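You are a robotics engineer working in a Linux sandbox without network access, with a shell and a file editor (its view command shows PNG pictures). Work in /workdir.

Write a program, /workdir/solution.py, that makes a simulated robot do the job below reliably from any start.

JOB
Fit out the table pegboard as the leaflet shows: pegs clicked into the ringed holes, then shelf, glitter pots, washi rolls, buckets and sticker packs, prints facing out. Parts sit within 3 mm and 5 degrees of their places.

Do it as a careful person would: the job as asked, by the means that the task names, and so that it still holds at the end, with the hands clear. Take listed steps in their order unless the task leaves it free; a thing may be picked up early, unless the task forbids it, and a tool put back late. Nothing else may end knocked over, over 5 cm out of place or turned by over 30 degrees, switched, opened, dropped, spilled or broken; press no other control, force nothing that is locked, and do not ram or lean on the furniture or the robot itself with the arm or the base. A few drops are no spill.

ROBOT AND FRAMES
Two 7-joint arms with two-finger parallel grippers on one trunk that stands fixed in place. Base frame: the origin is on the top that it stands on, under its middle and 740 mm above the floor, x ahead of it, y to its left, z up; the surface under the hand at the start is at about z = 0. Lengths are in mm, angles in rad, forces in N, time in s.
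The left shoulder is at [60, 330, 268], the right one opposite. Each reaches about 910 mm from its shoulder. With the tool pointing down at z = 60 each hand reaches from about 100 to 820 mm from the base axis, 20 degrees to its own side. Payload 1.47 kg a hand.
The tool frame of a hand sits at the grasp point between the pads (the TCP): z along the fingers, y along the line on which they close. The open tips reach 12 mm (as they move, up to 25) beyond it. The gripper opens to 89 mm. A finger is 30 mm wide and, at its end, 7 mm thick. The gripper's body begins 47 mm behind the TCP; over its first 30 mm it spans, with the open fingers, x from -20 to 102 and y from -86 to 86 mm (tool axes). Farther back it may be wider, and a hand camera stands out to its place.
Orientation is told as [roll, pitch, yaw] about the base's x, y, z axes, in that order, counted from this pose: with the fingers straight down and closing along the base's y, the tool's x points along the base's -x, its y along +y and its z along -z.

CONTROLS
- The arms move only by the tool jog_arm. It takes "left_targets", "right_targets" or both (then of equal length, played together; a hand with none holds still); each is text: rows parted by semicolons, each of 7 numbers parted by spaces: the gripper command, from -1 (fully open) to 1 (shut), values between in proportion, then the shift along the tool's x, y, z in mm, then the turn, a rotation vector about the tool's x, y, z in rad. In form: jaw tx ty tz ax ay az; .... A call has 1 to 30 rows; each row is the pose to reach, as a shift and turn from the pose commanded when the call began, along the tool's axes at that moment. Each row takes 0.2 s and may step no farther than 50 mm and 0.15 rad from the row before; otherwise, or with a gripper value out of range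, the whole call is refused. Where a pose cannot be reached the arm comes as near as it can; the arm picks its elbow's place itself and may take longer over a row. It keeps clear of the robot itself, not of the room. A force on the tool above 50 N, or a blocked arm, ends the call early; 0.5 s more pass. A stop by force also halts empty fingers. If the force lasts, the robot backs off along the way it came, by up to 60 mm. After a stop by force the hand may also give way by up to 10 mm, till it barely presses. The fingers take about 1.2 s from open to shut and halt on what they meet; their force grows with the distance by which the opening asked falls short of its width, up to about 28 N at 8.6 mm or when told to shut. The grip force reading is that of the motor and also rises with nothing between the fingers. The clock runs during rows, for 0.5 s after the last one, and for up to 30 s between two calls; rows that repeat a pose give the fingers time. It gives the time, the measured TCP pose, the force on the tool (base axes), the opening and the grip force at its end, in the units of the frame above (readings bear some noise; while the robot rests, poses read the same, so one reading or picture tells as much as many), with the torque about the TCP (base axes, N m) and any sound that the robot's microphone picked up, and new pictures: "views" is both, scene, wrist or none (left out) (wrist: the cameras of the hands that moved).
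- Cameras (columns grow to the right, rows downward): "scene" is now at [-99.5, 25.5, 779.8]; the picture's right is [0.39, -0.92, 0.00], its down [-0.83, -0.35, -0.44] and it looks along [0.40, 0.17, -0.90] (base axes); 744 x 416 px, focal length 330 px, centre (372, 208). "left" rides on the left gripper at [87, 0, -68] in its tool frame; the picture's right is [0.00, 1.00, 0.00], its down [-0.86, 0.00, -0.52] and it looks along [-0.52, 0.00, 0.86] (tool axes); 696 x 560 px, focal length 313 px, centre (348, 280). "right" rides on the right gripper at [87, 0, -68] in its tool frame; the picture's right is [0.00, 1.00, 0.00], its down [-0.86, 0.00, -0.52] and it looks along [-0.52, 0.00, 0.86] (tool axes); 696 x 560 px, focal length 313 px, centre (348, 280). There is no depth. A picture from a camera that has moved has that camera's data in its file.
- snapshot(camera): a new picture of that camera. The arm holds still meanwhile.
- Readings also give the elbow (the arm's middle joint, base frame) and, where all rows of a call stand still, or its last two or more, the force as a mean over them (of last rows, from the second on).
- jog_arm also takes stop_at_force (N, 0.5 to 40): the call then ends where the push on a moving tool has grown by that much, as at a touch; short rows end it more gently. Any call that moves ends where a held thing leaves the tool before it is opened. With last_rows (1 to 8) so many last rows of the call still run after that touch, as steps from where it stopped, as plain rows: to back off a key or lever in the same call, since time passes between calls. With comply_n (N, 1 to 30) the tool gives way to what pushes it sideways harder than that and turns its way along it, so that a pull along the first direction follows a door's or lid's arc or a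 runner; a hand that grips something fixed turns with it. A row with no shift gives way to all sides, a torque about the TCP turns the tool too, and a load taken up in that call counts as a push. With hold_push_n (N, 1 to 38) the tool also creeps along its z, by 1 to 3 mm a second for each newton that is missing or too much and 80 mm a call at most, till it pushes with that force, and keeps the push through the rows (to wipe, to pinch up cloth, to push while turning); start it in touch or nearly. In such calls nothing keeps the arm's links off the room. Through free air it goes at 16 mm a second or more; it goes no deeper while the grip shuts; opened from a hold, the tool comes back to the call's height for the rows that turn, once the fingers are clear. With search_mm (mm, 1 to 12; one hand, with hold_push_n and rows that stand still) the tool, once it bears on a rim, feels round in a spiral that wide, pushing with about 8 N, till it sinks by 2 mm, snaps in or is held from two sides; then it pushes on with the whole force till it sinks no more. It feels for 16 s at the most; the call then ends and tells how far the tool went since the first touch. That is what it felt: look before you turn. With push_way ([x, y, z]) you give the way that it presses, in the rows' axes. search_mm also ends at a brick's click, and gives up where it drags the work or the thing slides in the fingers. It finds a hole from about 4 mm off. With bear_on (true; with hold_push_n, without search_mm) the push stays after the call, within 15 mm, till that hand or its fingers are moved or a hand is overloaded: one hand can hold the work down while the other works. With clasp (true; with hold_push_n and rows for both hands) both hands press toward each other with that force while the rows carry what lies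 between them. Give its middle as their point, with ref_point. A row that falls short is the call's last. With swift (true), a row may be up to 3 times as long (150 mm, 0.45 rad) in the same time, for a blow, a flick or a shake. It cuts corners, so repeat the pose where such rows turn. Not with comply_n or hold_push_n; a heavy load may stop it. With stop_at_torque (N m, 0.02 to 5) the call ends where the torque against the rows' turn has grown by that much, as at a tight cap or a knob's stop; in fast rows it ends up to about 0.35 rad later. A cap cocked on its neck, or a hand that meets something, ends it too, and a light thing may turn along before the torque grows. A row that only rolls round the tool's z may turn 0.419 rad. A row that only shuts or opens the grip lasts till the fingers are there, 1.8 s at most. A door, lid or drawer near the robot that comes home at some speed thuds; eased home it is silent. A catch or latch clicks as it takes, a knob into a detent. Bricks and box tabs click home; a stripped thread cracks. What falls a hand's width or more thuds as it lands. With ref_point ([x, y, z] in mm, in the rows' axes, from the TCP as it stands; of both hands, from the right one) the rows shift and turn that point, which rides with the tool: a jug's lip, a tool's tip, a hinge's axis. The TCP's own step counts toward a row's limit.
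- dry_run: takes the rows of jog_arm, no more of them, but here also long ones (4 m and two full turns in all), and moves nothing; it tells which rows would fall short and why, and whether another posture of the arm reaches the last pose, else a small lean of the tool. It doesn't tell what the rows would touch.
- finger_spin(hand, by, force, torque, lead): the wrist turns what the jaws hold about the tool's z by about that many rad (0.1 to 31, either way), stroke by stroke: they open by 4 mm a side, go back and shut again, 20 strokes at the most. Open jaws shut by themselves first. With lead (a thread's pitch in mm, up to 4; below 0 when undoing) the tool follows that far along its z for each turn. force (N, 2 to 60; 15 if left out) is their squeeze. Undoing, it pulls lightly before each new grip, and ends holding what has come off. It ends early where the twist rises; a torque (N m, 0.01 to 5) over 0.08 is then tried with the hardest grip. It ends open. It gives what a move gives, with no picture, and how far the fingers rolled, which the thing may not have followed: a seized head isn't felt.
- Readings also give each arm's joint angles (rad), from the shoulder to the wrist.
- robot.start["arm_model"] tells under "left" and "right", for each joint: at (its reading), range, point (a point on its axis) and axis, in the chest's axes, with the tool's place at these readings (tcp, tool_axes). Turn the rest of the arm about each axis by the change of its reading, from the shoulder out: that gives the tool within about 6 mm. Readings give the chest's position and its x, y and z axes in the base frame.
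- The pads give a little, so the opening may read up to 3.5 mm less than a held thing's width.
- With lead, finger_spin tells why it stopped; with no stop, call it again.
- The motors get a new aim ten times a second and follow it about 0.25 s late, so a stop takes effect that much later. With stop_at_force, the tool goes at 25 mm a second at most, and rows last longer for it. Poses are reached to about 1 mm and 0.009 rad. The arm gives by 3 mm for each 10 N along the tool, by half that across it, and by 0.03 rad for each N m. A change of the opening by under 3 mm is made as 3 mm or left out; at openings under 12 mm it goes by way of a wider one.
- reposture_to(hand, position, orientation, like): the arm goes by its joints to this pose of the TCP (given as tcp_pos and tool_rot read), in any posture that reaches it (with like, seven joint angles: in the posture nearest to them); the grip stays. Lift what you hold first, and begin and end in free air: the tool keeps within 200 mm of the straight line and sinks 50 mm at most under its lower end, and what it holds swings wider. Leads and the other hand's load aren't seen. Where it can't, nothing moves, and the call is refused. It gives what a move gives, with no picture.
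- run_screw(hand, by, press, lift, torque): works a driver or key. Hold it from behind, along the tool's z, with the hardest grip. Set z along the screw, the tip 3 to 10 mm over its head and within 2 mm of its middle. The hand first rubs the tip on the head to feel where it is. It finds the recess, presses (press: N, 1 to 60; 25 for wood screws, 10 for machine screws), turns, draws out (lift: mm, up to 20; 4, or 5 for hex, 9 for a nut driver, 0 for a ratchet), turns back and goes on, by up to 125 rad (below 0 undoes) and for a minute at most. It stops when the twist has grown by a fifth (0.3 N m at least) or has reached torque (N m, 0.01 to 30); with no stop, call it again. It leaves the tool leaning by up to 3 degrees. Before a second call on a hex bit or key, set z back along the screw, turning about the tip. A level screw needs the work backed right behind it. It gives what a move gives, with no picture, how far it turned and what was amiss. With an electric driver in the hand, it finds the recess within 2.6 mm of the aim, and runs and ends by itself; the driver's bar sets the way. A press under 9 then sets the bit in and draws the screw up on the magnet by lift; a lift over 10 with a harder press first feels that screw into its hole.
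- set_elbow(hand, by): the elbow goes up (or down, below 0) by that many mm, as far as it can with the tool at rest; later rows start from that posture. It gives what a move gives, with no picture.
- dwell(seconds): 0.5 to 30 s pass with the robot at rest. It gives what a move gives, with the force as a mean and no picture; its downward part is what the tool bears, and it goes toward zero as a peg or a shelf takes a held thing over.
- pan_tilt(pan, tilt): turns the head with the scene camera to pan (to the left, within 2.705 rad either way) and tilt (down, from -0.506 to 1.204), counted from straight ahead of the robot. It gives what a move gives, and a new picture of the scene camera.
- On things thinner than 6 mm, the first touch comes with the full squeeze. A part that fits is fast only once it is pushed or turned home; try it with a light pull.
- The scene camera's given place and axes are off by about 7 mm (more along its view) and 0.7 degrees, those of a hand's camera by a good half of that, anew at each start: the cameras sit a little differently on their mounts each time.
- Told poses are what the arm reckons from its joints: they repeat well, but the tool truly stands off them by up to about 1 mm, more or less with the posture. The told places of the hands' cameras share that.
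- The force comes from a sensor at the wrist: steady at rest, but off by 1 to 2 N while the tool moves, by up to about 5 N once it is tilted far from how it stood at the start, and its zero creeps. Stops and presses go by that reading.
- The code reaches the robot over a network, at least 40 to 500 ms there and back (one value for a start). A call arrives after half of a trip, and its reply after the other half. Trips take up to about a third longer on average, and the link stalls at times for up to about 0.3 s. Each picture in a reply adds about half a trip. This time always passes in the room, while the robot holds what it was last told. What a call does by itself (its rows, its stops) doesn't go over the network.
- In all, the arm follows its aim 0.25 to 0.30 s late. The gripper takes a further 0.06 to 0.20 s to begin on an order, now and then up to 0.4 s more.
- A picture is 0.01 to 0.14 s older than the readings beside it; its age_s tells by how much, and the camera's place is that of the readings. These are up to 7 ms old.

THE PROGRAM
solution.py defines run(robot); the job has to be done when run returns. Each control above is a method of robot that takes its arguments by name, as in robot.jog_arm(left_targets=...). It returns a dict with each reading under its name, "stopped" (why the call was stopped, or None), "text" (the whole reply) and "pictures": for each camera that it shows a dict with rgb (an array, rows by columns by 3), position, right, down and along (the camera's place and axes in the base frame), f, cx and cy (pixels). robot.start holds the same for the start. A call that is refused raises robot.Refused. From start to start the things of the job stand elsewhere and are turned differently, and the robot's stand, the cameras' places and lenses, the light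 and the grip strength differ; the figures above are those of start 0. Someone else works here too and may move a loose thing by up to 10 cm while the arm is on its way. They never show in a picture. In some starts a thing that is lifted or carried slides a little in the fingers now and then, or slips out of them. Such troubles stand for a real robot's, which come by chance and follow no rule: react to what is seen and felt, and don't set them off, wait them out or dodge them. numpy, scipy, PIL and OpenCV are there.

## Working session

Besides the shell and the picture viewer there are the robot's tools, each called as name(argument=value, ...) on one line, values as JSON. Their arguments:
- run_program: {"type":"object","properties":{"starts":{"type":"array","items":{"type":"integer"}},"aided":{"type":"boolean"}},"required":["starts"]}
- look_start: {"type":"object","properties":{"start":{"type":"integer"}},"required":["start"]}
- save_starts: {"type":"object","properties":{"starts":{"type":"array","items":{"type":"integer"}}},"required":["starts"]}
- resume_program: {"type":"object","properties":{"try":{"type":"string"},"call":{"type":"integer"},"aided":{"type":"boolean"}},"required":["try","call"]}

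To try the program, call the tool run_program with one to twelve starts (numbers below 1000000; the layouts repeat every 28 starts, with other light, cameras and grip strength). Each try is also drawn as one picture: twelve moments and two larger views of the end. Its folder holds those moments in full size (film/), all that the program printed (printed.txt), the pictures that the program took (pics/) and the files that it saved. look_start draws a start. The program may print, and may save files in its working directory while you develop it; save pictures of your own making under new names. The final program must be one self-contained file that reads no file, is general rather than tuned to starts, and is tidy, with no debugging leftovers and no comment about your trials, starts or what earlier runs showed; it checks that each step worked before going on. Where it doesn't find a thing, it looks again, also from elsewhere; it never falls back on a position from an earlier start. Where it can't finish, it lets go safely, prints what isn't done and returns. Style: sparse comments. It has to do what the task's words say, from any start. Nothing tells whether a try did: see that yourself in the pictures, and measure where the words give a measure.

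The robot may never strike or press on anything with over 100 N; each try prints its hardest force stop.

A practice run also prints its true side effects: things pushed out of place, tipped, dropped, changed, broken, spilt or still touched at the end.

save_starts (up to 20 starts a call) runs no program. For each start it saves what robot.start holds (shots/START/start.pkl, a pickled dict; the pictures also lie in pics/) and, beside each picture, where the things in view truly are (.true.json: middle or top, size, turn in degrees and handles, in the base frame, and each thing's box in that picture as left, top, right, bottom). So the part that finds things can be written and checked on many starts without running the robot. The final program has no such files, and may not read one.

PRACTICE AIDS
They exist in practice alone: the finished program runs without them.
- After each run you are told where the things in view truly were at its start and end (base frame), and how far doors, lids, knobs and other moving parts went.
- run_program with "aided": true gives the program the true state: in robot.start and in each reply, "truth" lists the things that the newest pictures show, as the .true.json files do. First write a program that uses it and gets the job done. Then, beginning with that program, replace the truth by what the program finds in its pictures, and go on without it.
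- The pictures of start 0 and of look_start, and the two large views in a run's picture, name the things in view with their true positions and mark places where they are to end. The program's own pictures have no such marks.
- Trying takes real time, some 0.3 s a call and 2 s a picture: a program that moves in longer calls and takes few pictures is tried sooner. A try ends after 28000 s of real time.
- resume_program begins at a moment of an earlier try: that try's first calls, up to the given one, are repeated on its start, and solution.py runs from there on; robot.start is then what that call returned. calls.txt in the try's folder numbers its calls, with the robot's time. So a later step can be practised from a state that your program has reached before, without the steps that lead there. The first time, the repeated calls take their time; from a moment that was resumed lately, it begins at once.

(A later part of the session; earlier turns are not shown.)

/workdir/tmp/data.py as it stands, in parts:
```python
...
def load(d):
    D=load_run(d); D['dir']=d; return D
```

View /workdir/tmp/m1.png

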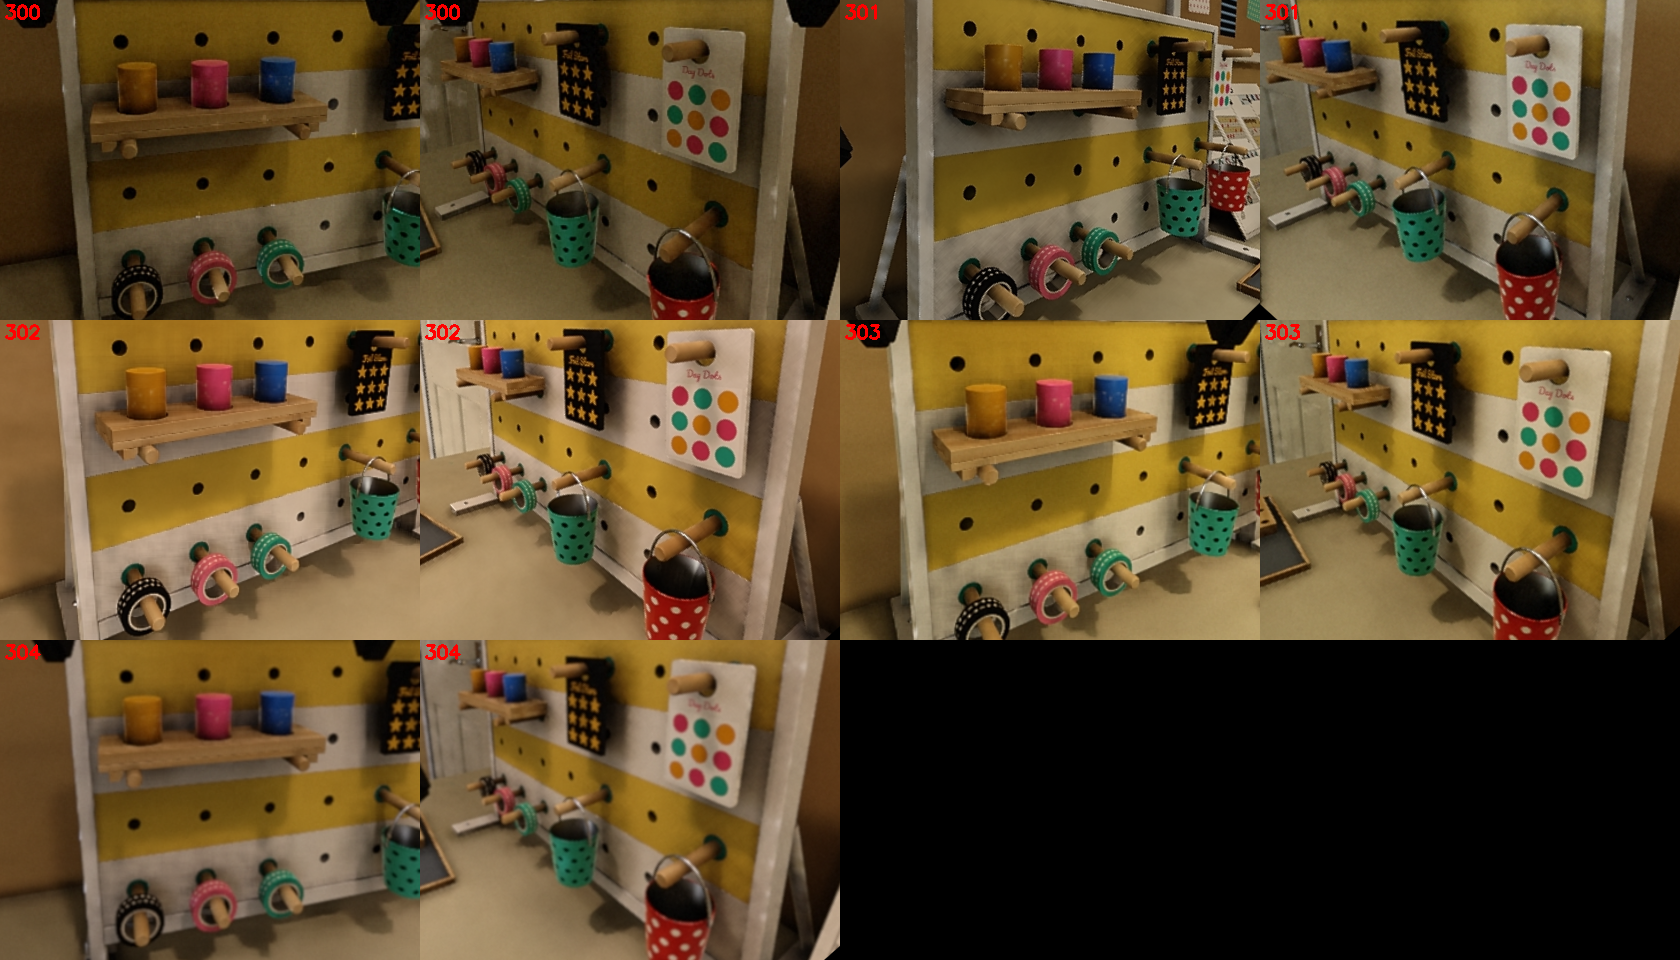

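View /workdir/tmp/m0.png

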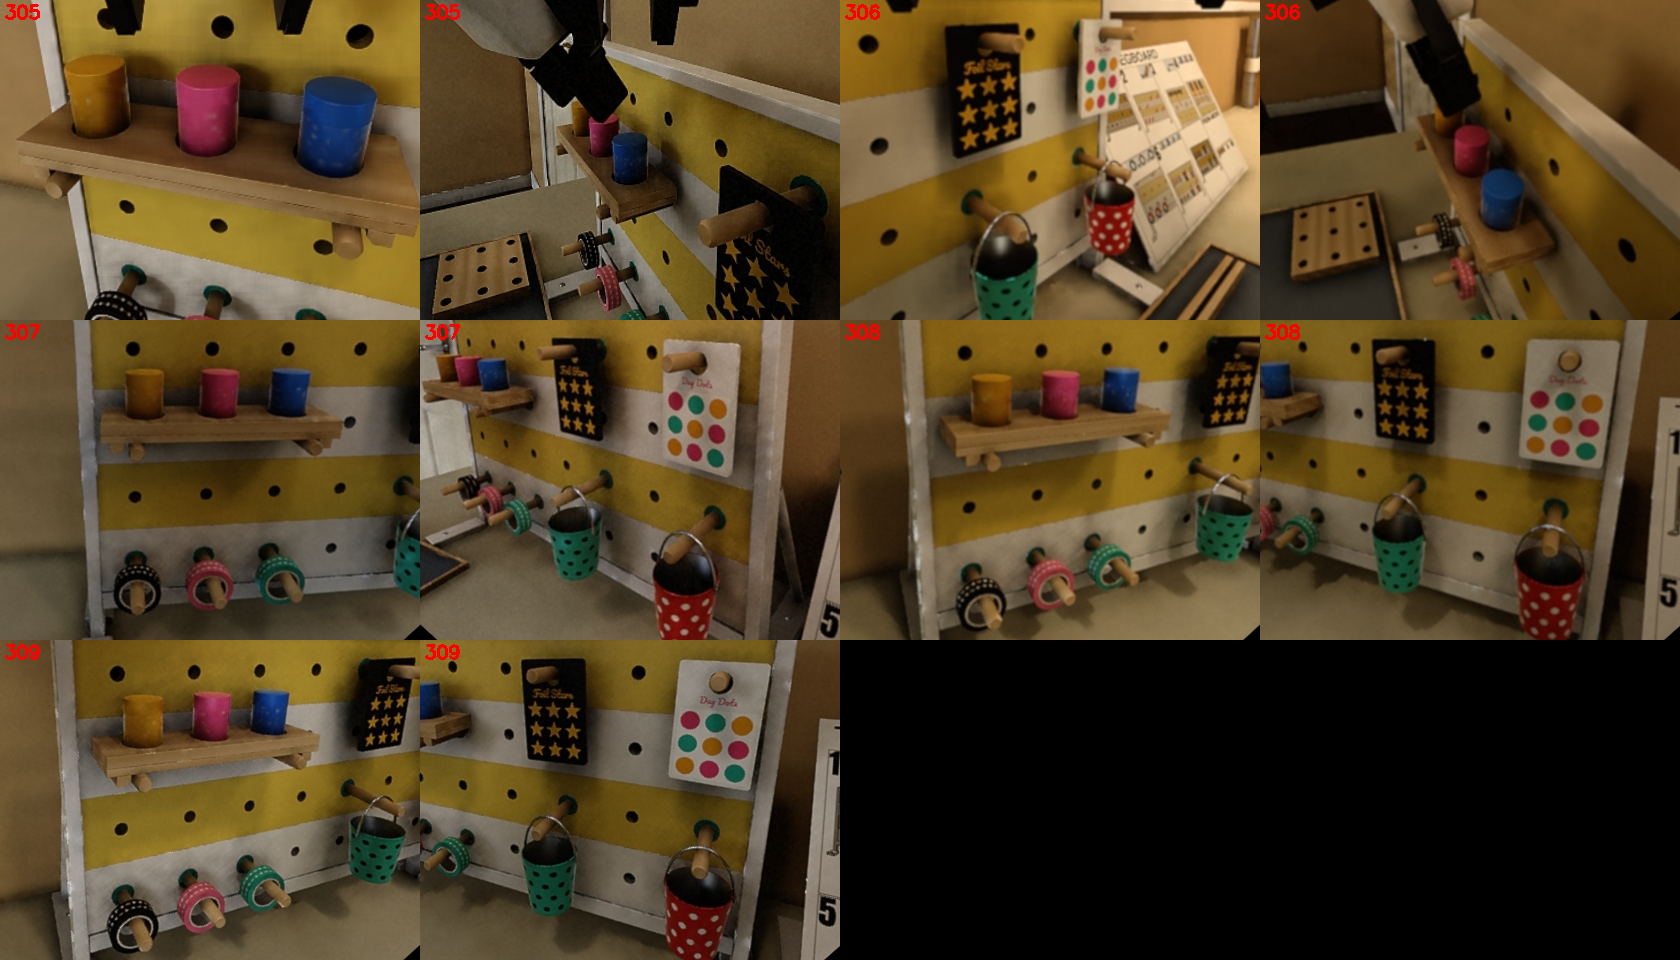

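```bash
cd /workdir && head -5 runs/039_start300/calls.txt | cut -c1-200; ls runs/039_start300; for s in 300 301 302 303 304 305 306 307 308 309; do echo "== $s $(wc -l < runs/039_start$s/calls.txt) pics $(ls runs/039_start$s/pics/*.png | wc -l)"; grep -n "dwell.*1\.0\b" runs/039_start$s/calls.txt | cut -c1-90 | head -12; done; python - <<'E'
import glob,cv2,numpy as np,json
tiles=[]
for s in (305,306):
    fs=sorted(glob.glob(f'runs/039_start{s}/pics/*.png'),key=lambda f:int(f.split('/')[-1].split('_')[0]))
    for f in fs[-8:]:
        im=cv2.imread(f); j=json.load(open(f[:-4]+'.json')); c=j.get('camera',j)
        ang=np.degrees(np.arctan2(-c['right'][2],-c['down'][2]))
        M=cv2.getRotationMatrix2D((348,215),-ang,0.95); M[:,2]+=(210-348,130-215)
        im=cv2.warpAffine(im,M,(420,260)); cv2.putText(im,f'{s} '+f.split('/')[-1][:3],(4,18),0,0.6,(0,0,255),2); tiles.append(im)
cv2.imwrite('tmp/m0.png',np.vstack([np.hstack(tiles[i:i+4]) for i in range(0,16,4)]))
E
```

```text
1 6.7 s jog_arm
2 9.1 s reposture_to
3 13.8 s jog_arm
4 15.2 s dwell
5 15.5 s snapshot
calls.txt
film
film.png
pics
printed.txt
solution.py
== 300 752 pics 111
== 301 809 pics 119
== 302 910 pics 123
== 303 901 pics 124
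== 304 919 pics 112
== 305 861 pics 117
== 306 816 pics 125
== 307 849 pics 122
== 308 744 pics 107
== 309 812 pics 120
```

View /workdir/tmp/m0.png

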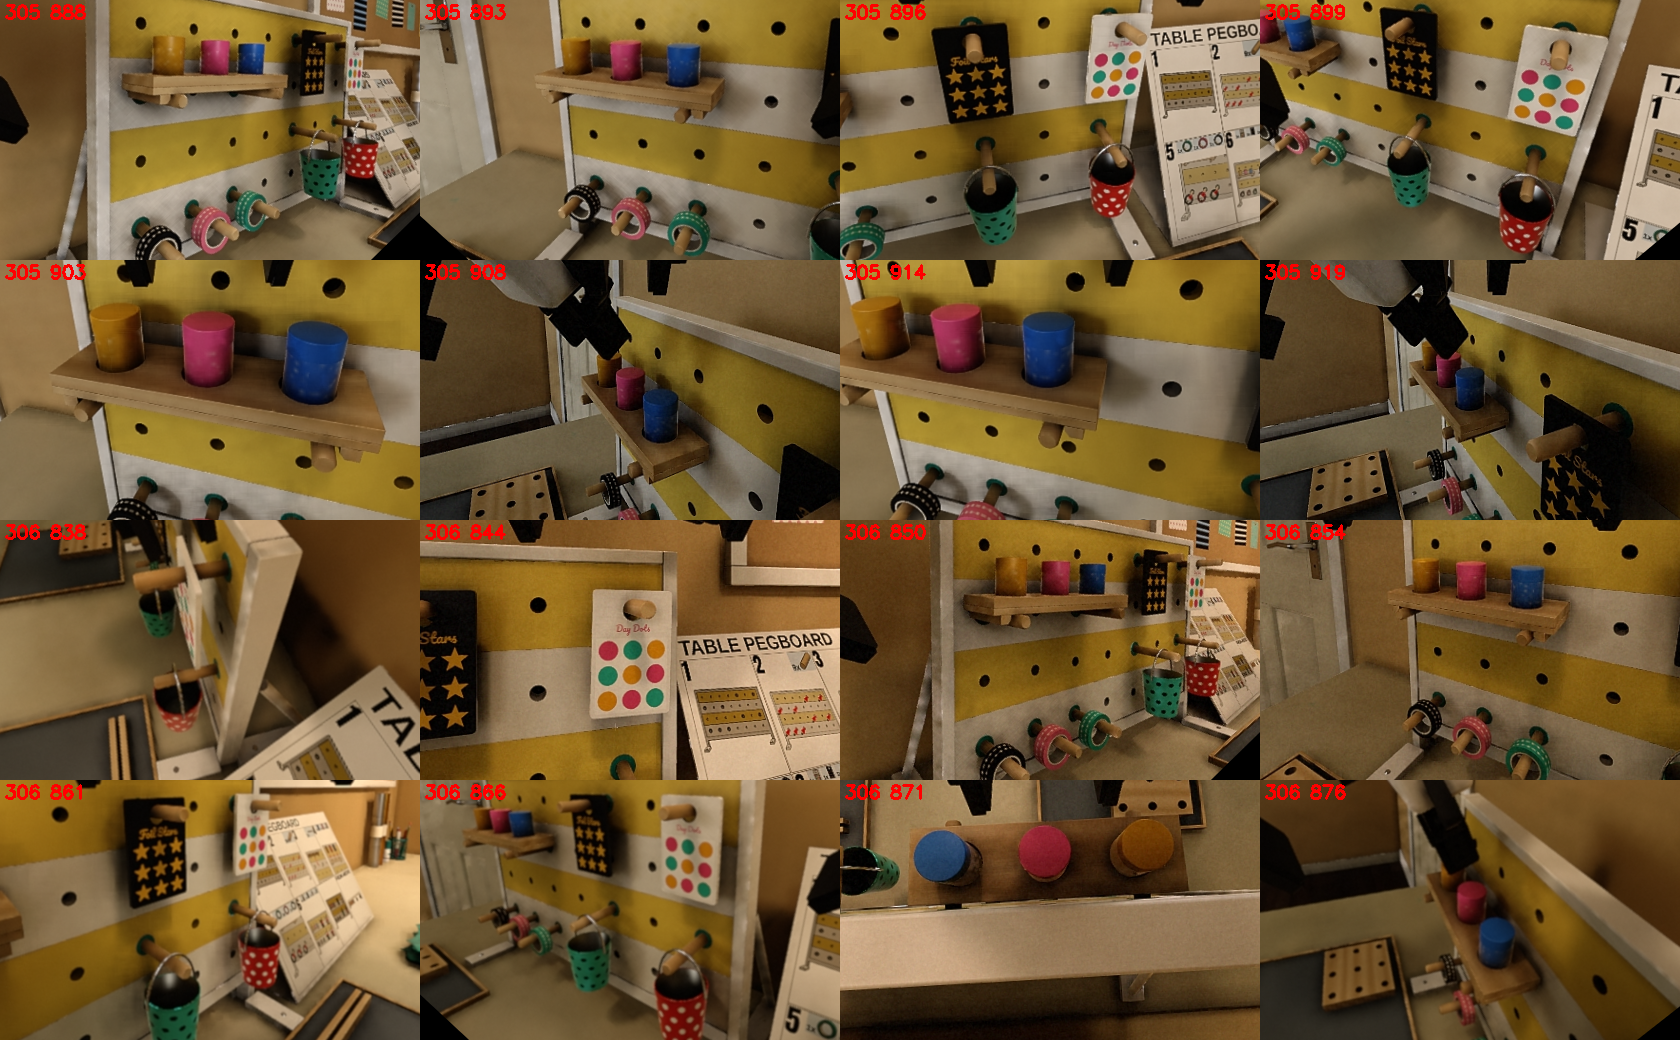

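```bash
cd /workdir && python - <<'E'
import numpy as np,glob,json
for s in range(300,310):
    L=[l.split() for l in open(f'runs/039_start{s}/calls.txt')]
    n=[int(l[0]) for l in L]; t=np.array([float(l[1]) for l in L]); k=[' '.join(l[3:]) for l in L]
    d=np.diff(t,prepend=0)
    print(s,set(k),'\n  gaps',[(n[i],round(t[i]),round(d[i]),k[i][:3]) for i in range(len(L)) if d[i]>16])
    dw=[i for i in range(len(L)-1) if k[i]=='dwell' and k[i+1] not in('snapshot',) and not (k[i+1]=='dwell' and k[min(i+2,len(L)-1)]=='snapshot')]
    print('  lone dwells',[(n[i],round(t[i])) for i in dw])
E
grep -n '"dwell"' parts/*.py | cut -c1-170
```

```text
300 {'reposture_to', 'snapshot', 'dwell', 'jog_arm'} 
  gaps [(48, 158, 32, 'jog')]
  lone dwells []
301 {'reposture_to', 'snapshot', 'dwell', 'jog_arm'} 
  gaps [(52, 159, 32, 'jog')]
  lone dwells [(716, 1828)]
302 {'dwell', 'snapshot', 'jog_arm', 'reposture_to'} 
  gaps [(40, 121, 32, 'jog')]
  lone dwells [(447, 1028)]
303 {'reposture_to', 'snapshot', 'dwell', 'jog_arm'} 
  gaps [(54, 140, 32, 'jog'), (123, 306, 19, 'jog'), (225, 538, 17, 'jog')]
  lone dwells [(219, 514), (277, 660)]
304 {'reposture_to', 'snapshot', 'dwell', 'jog_arm'} 
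  gaps [(43, 144, 32, 'jog'), (822, 2118, 29, 'jog')]
  lone dwells [(704, 1804), (707, 1812), (709, 1817), (715, 1827)]
305 {'dwell', 'snapshot', 'jog_arm', 'reposture_to'} 
  gaps [(43, 137, 33, 'jog')]
  lone dwells [(654, 1536), (658, 1541), (662, 1546), (666, 1552)]
306 {'reposture_to', 'snapshot', 'dwell', 'jog_arm'} 
  gaps [(51, 146, 32, 'jog')]
  lone dwells [(221, 562), (641, 1533)]
307 {'reposture_to', 'snapshot', 'dwell', 'jog_arm'} 
  gaps [(41, 145, 37, 'jog')]
  lone dwells [(147, 426), (706, 1740)]
308 {'reposture_to', 'snapshot', 'dwell', 'jog_arm'} 
  gaps [(51, 150, 32, 'jog')]
  lone dwells []
309 {'reposture_to', 'snapshot', 'dwell', 'jog_arm'} 
  gaps [(44, 135, 32, 'jog')]
  lone dwells [(399, 890), (410, 908)]
parts/30_rig.py:335:            self.call("dwell", seconds=0.5)
parts/90_job.py:75:        self.rig.call("dwell", seconds=1.0)
```

```bash
cd /workdir && cat > tmp/tr.py <<'E'
import glob,cv2,numpy as np,sys
rows=[]
for a in sys.argv[1:]:
    s,c=map(int,a.split(':'))
    L=[l.split() for l in open(f'runs/039_start{s}/calls.txt')]
    sn=[(int(l[0]),float(l[1])) for l in L if l[3]=='snapshot']
    fs=sorted(glob.glob(f'runs/039_start{s}/pics/*.png'),key=lambda f:int(f.split('/')[-1].split('_')[0]))[-len(sn):]
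    k=sum(n<c for n,_ in sn); tiles=[]
    for i in range(k-2,k+4):
        im=cv2.resize(cv2.imread(fs[i]),(300,241),interpolation=cv2.INTER_AREA); cv2.putText(im,f'{s} #{sn[i][0]} {sn[i][1]:.0f}s',(4,235),0,0.55,(0,255,0) if i<k else (0,0,255),2); tiles.append(im)
    rows.append(np.hstack(tiles))
cv2.imwrite('tmp/m0.png',np.vstack(rows))
E
python tmp/tr.py 301:716 302:447 303:219 303:277 304:704 305:654 && cp tmp/m0.png tmp/m1.png && python tmp/tr.py 306:221 306:641 307:147 307:706 309:399 304:822
```

```text
(no output)
```

View /workdir/tmp/m1.png

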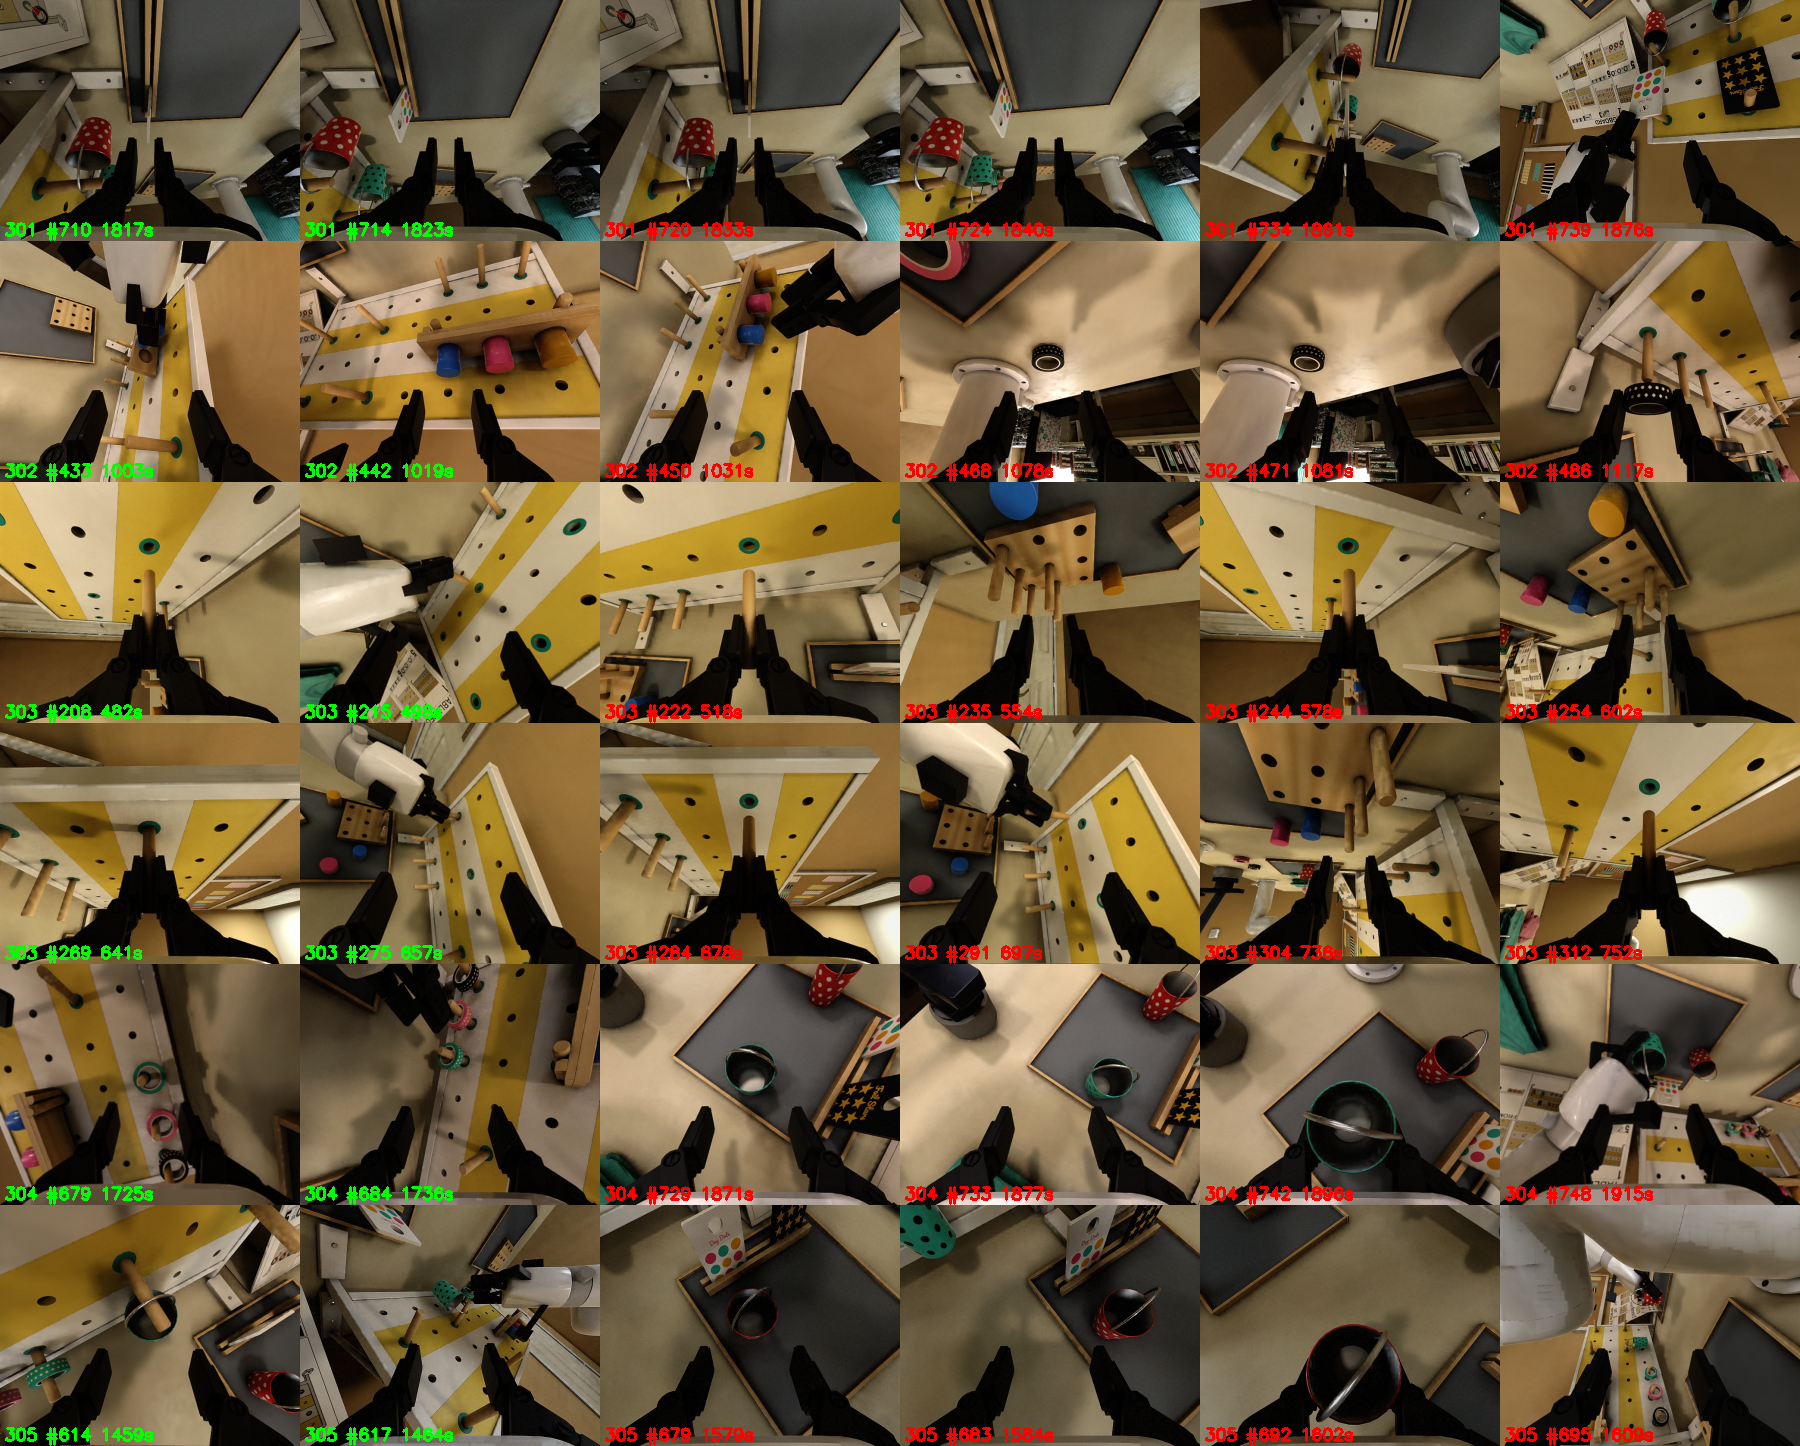

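View /workdir/tmp/m0.png

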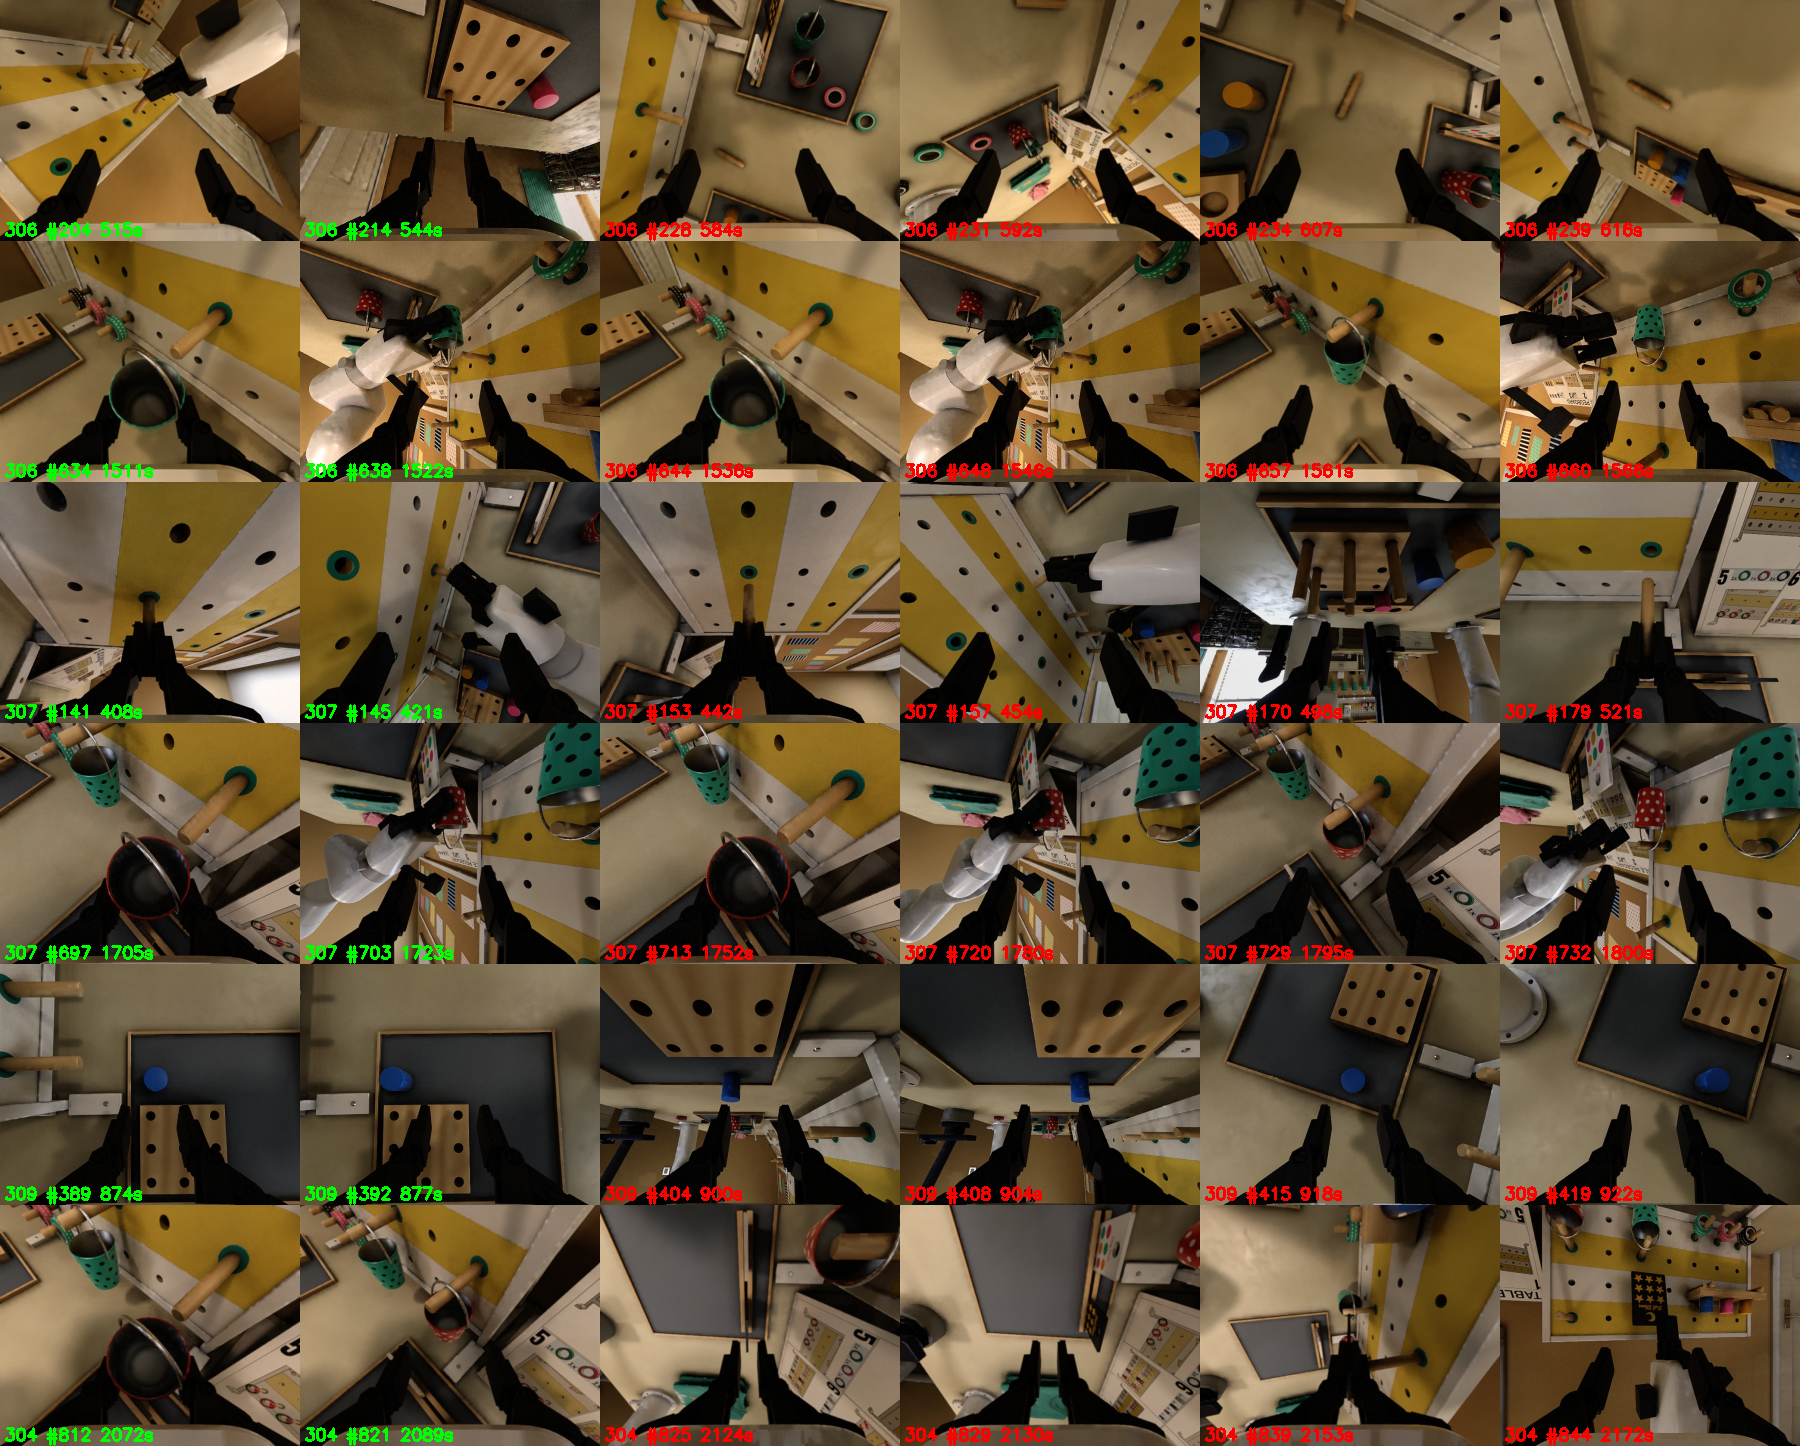

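```bash
cd /workdir && cmp solution.py runs/039_start309/solution.py && echo "same as tested"; grep -n "open(\|pickle\|truth\|TODO\|debug\|^import\|^from\|print(" solution.py; grep -n -i "#.*\(start\|trial\|run \)" solution.py
```

```text
same as tested
2:import copy
3:import itertools
4:import warnings
5:from collections import namedtuple
6:from functools import partial
8:import cv2
9:import numpy as np
10:from scipy.optimize import least_squares
11:from scipy.spatial.transform import Rotation
2681:        print(f"Stopped: {trouble}.")
2684:            print(f"Not done: {part.name} ({part.trouble}).")
```

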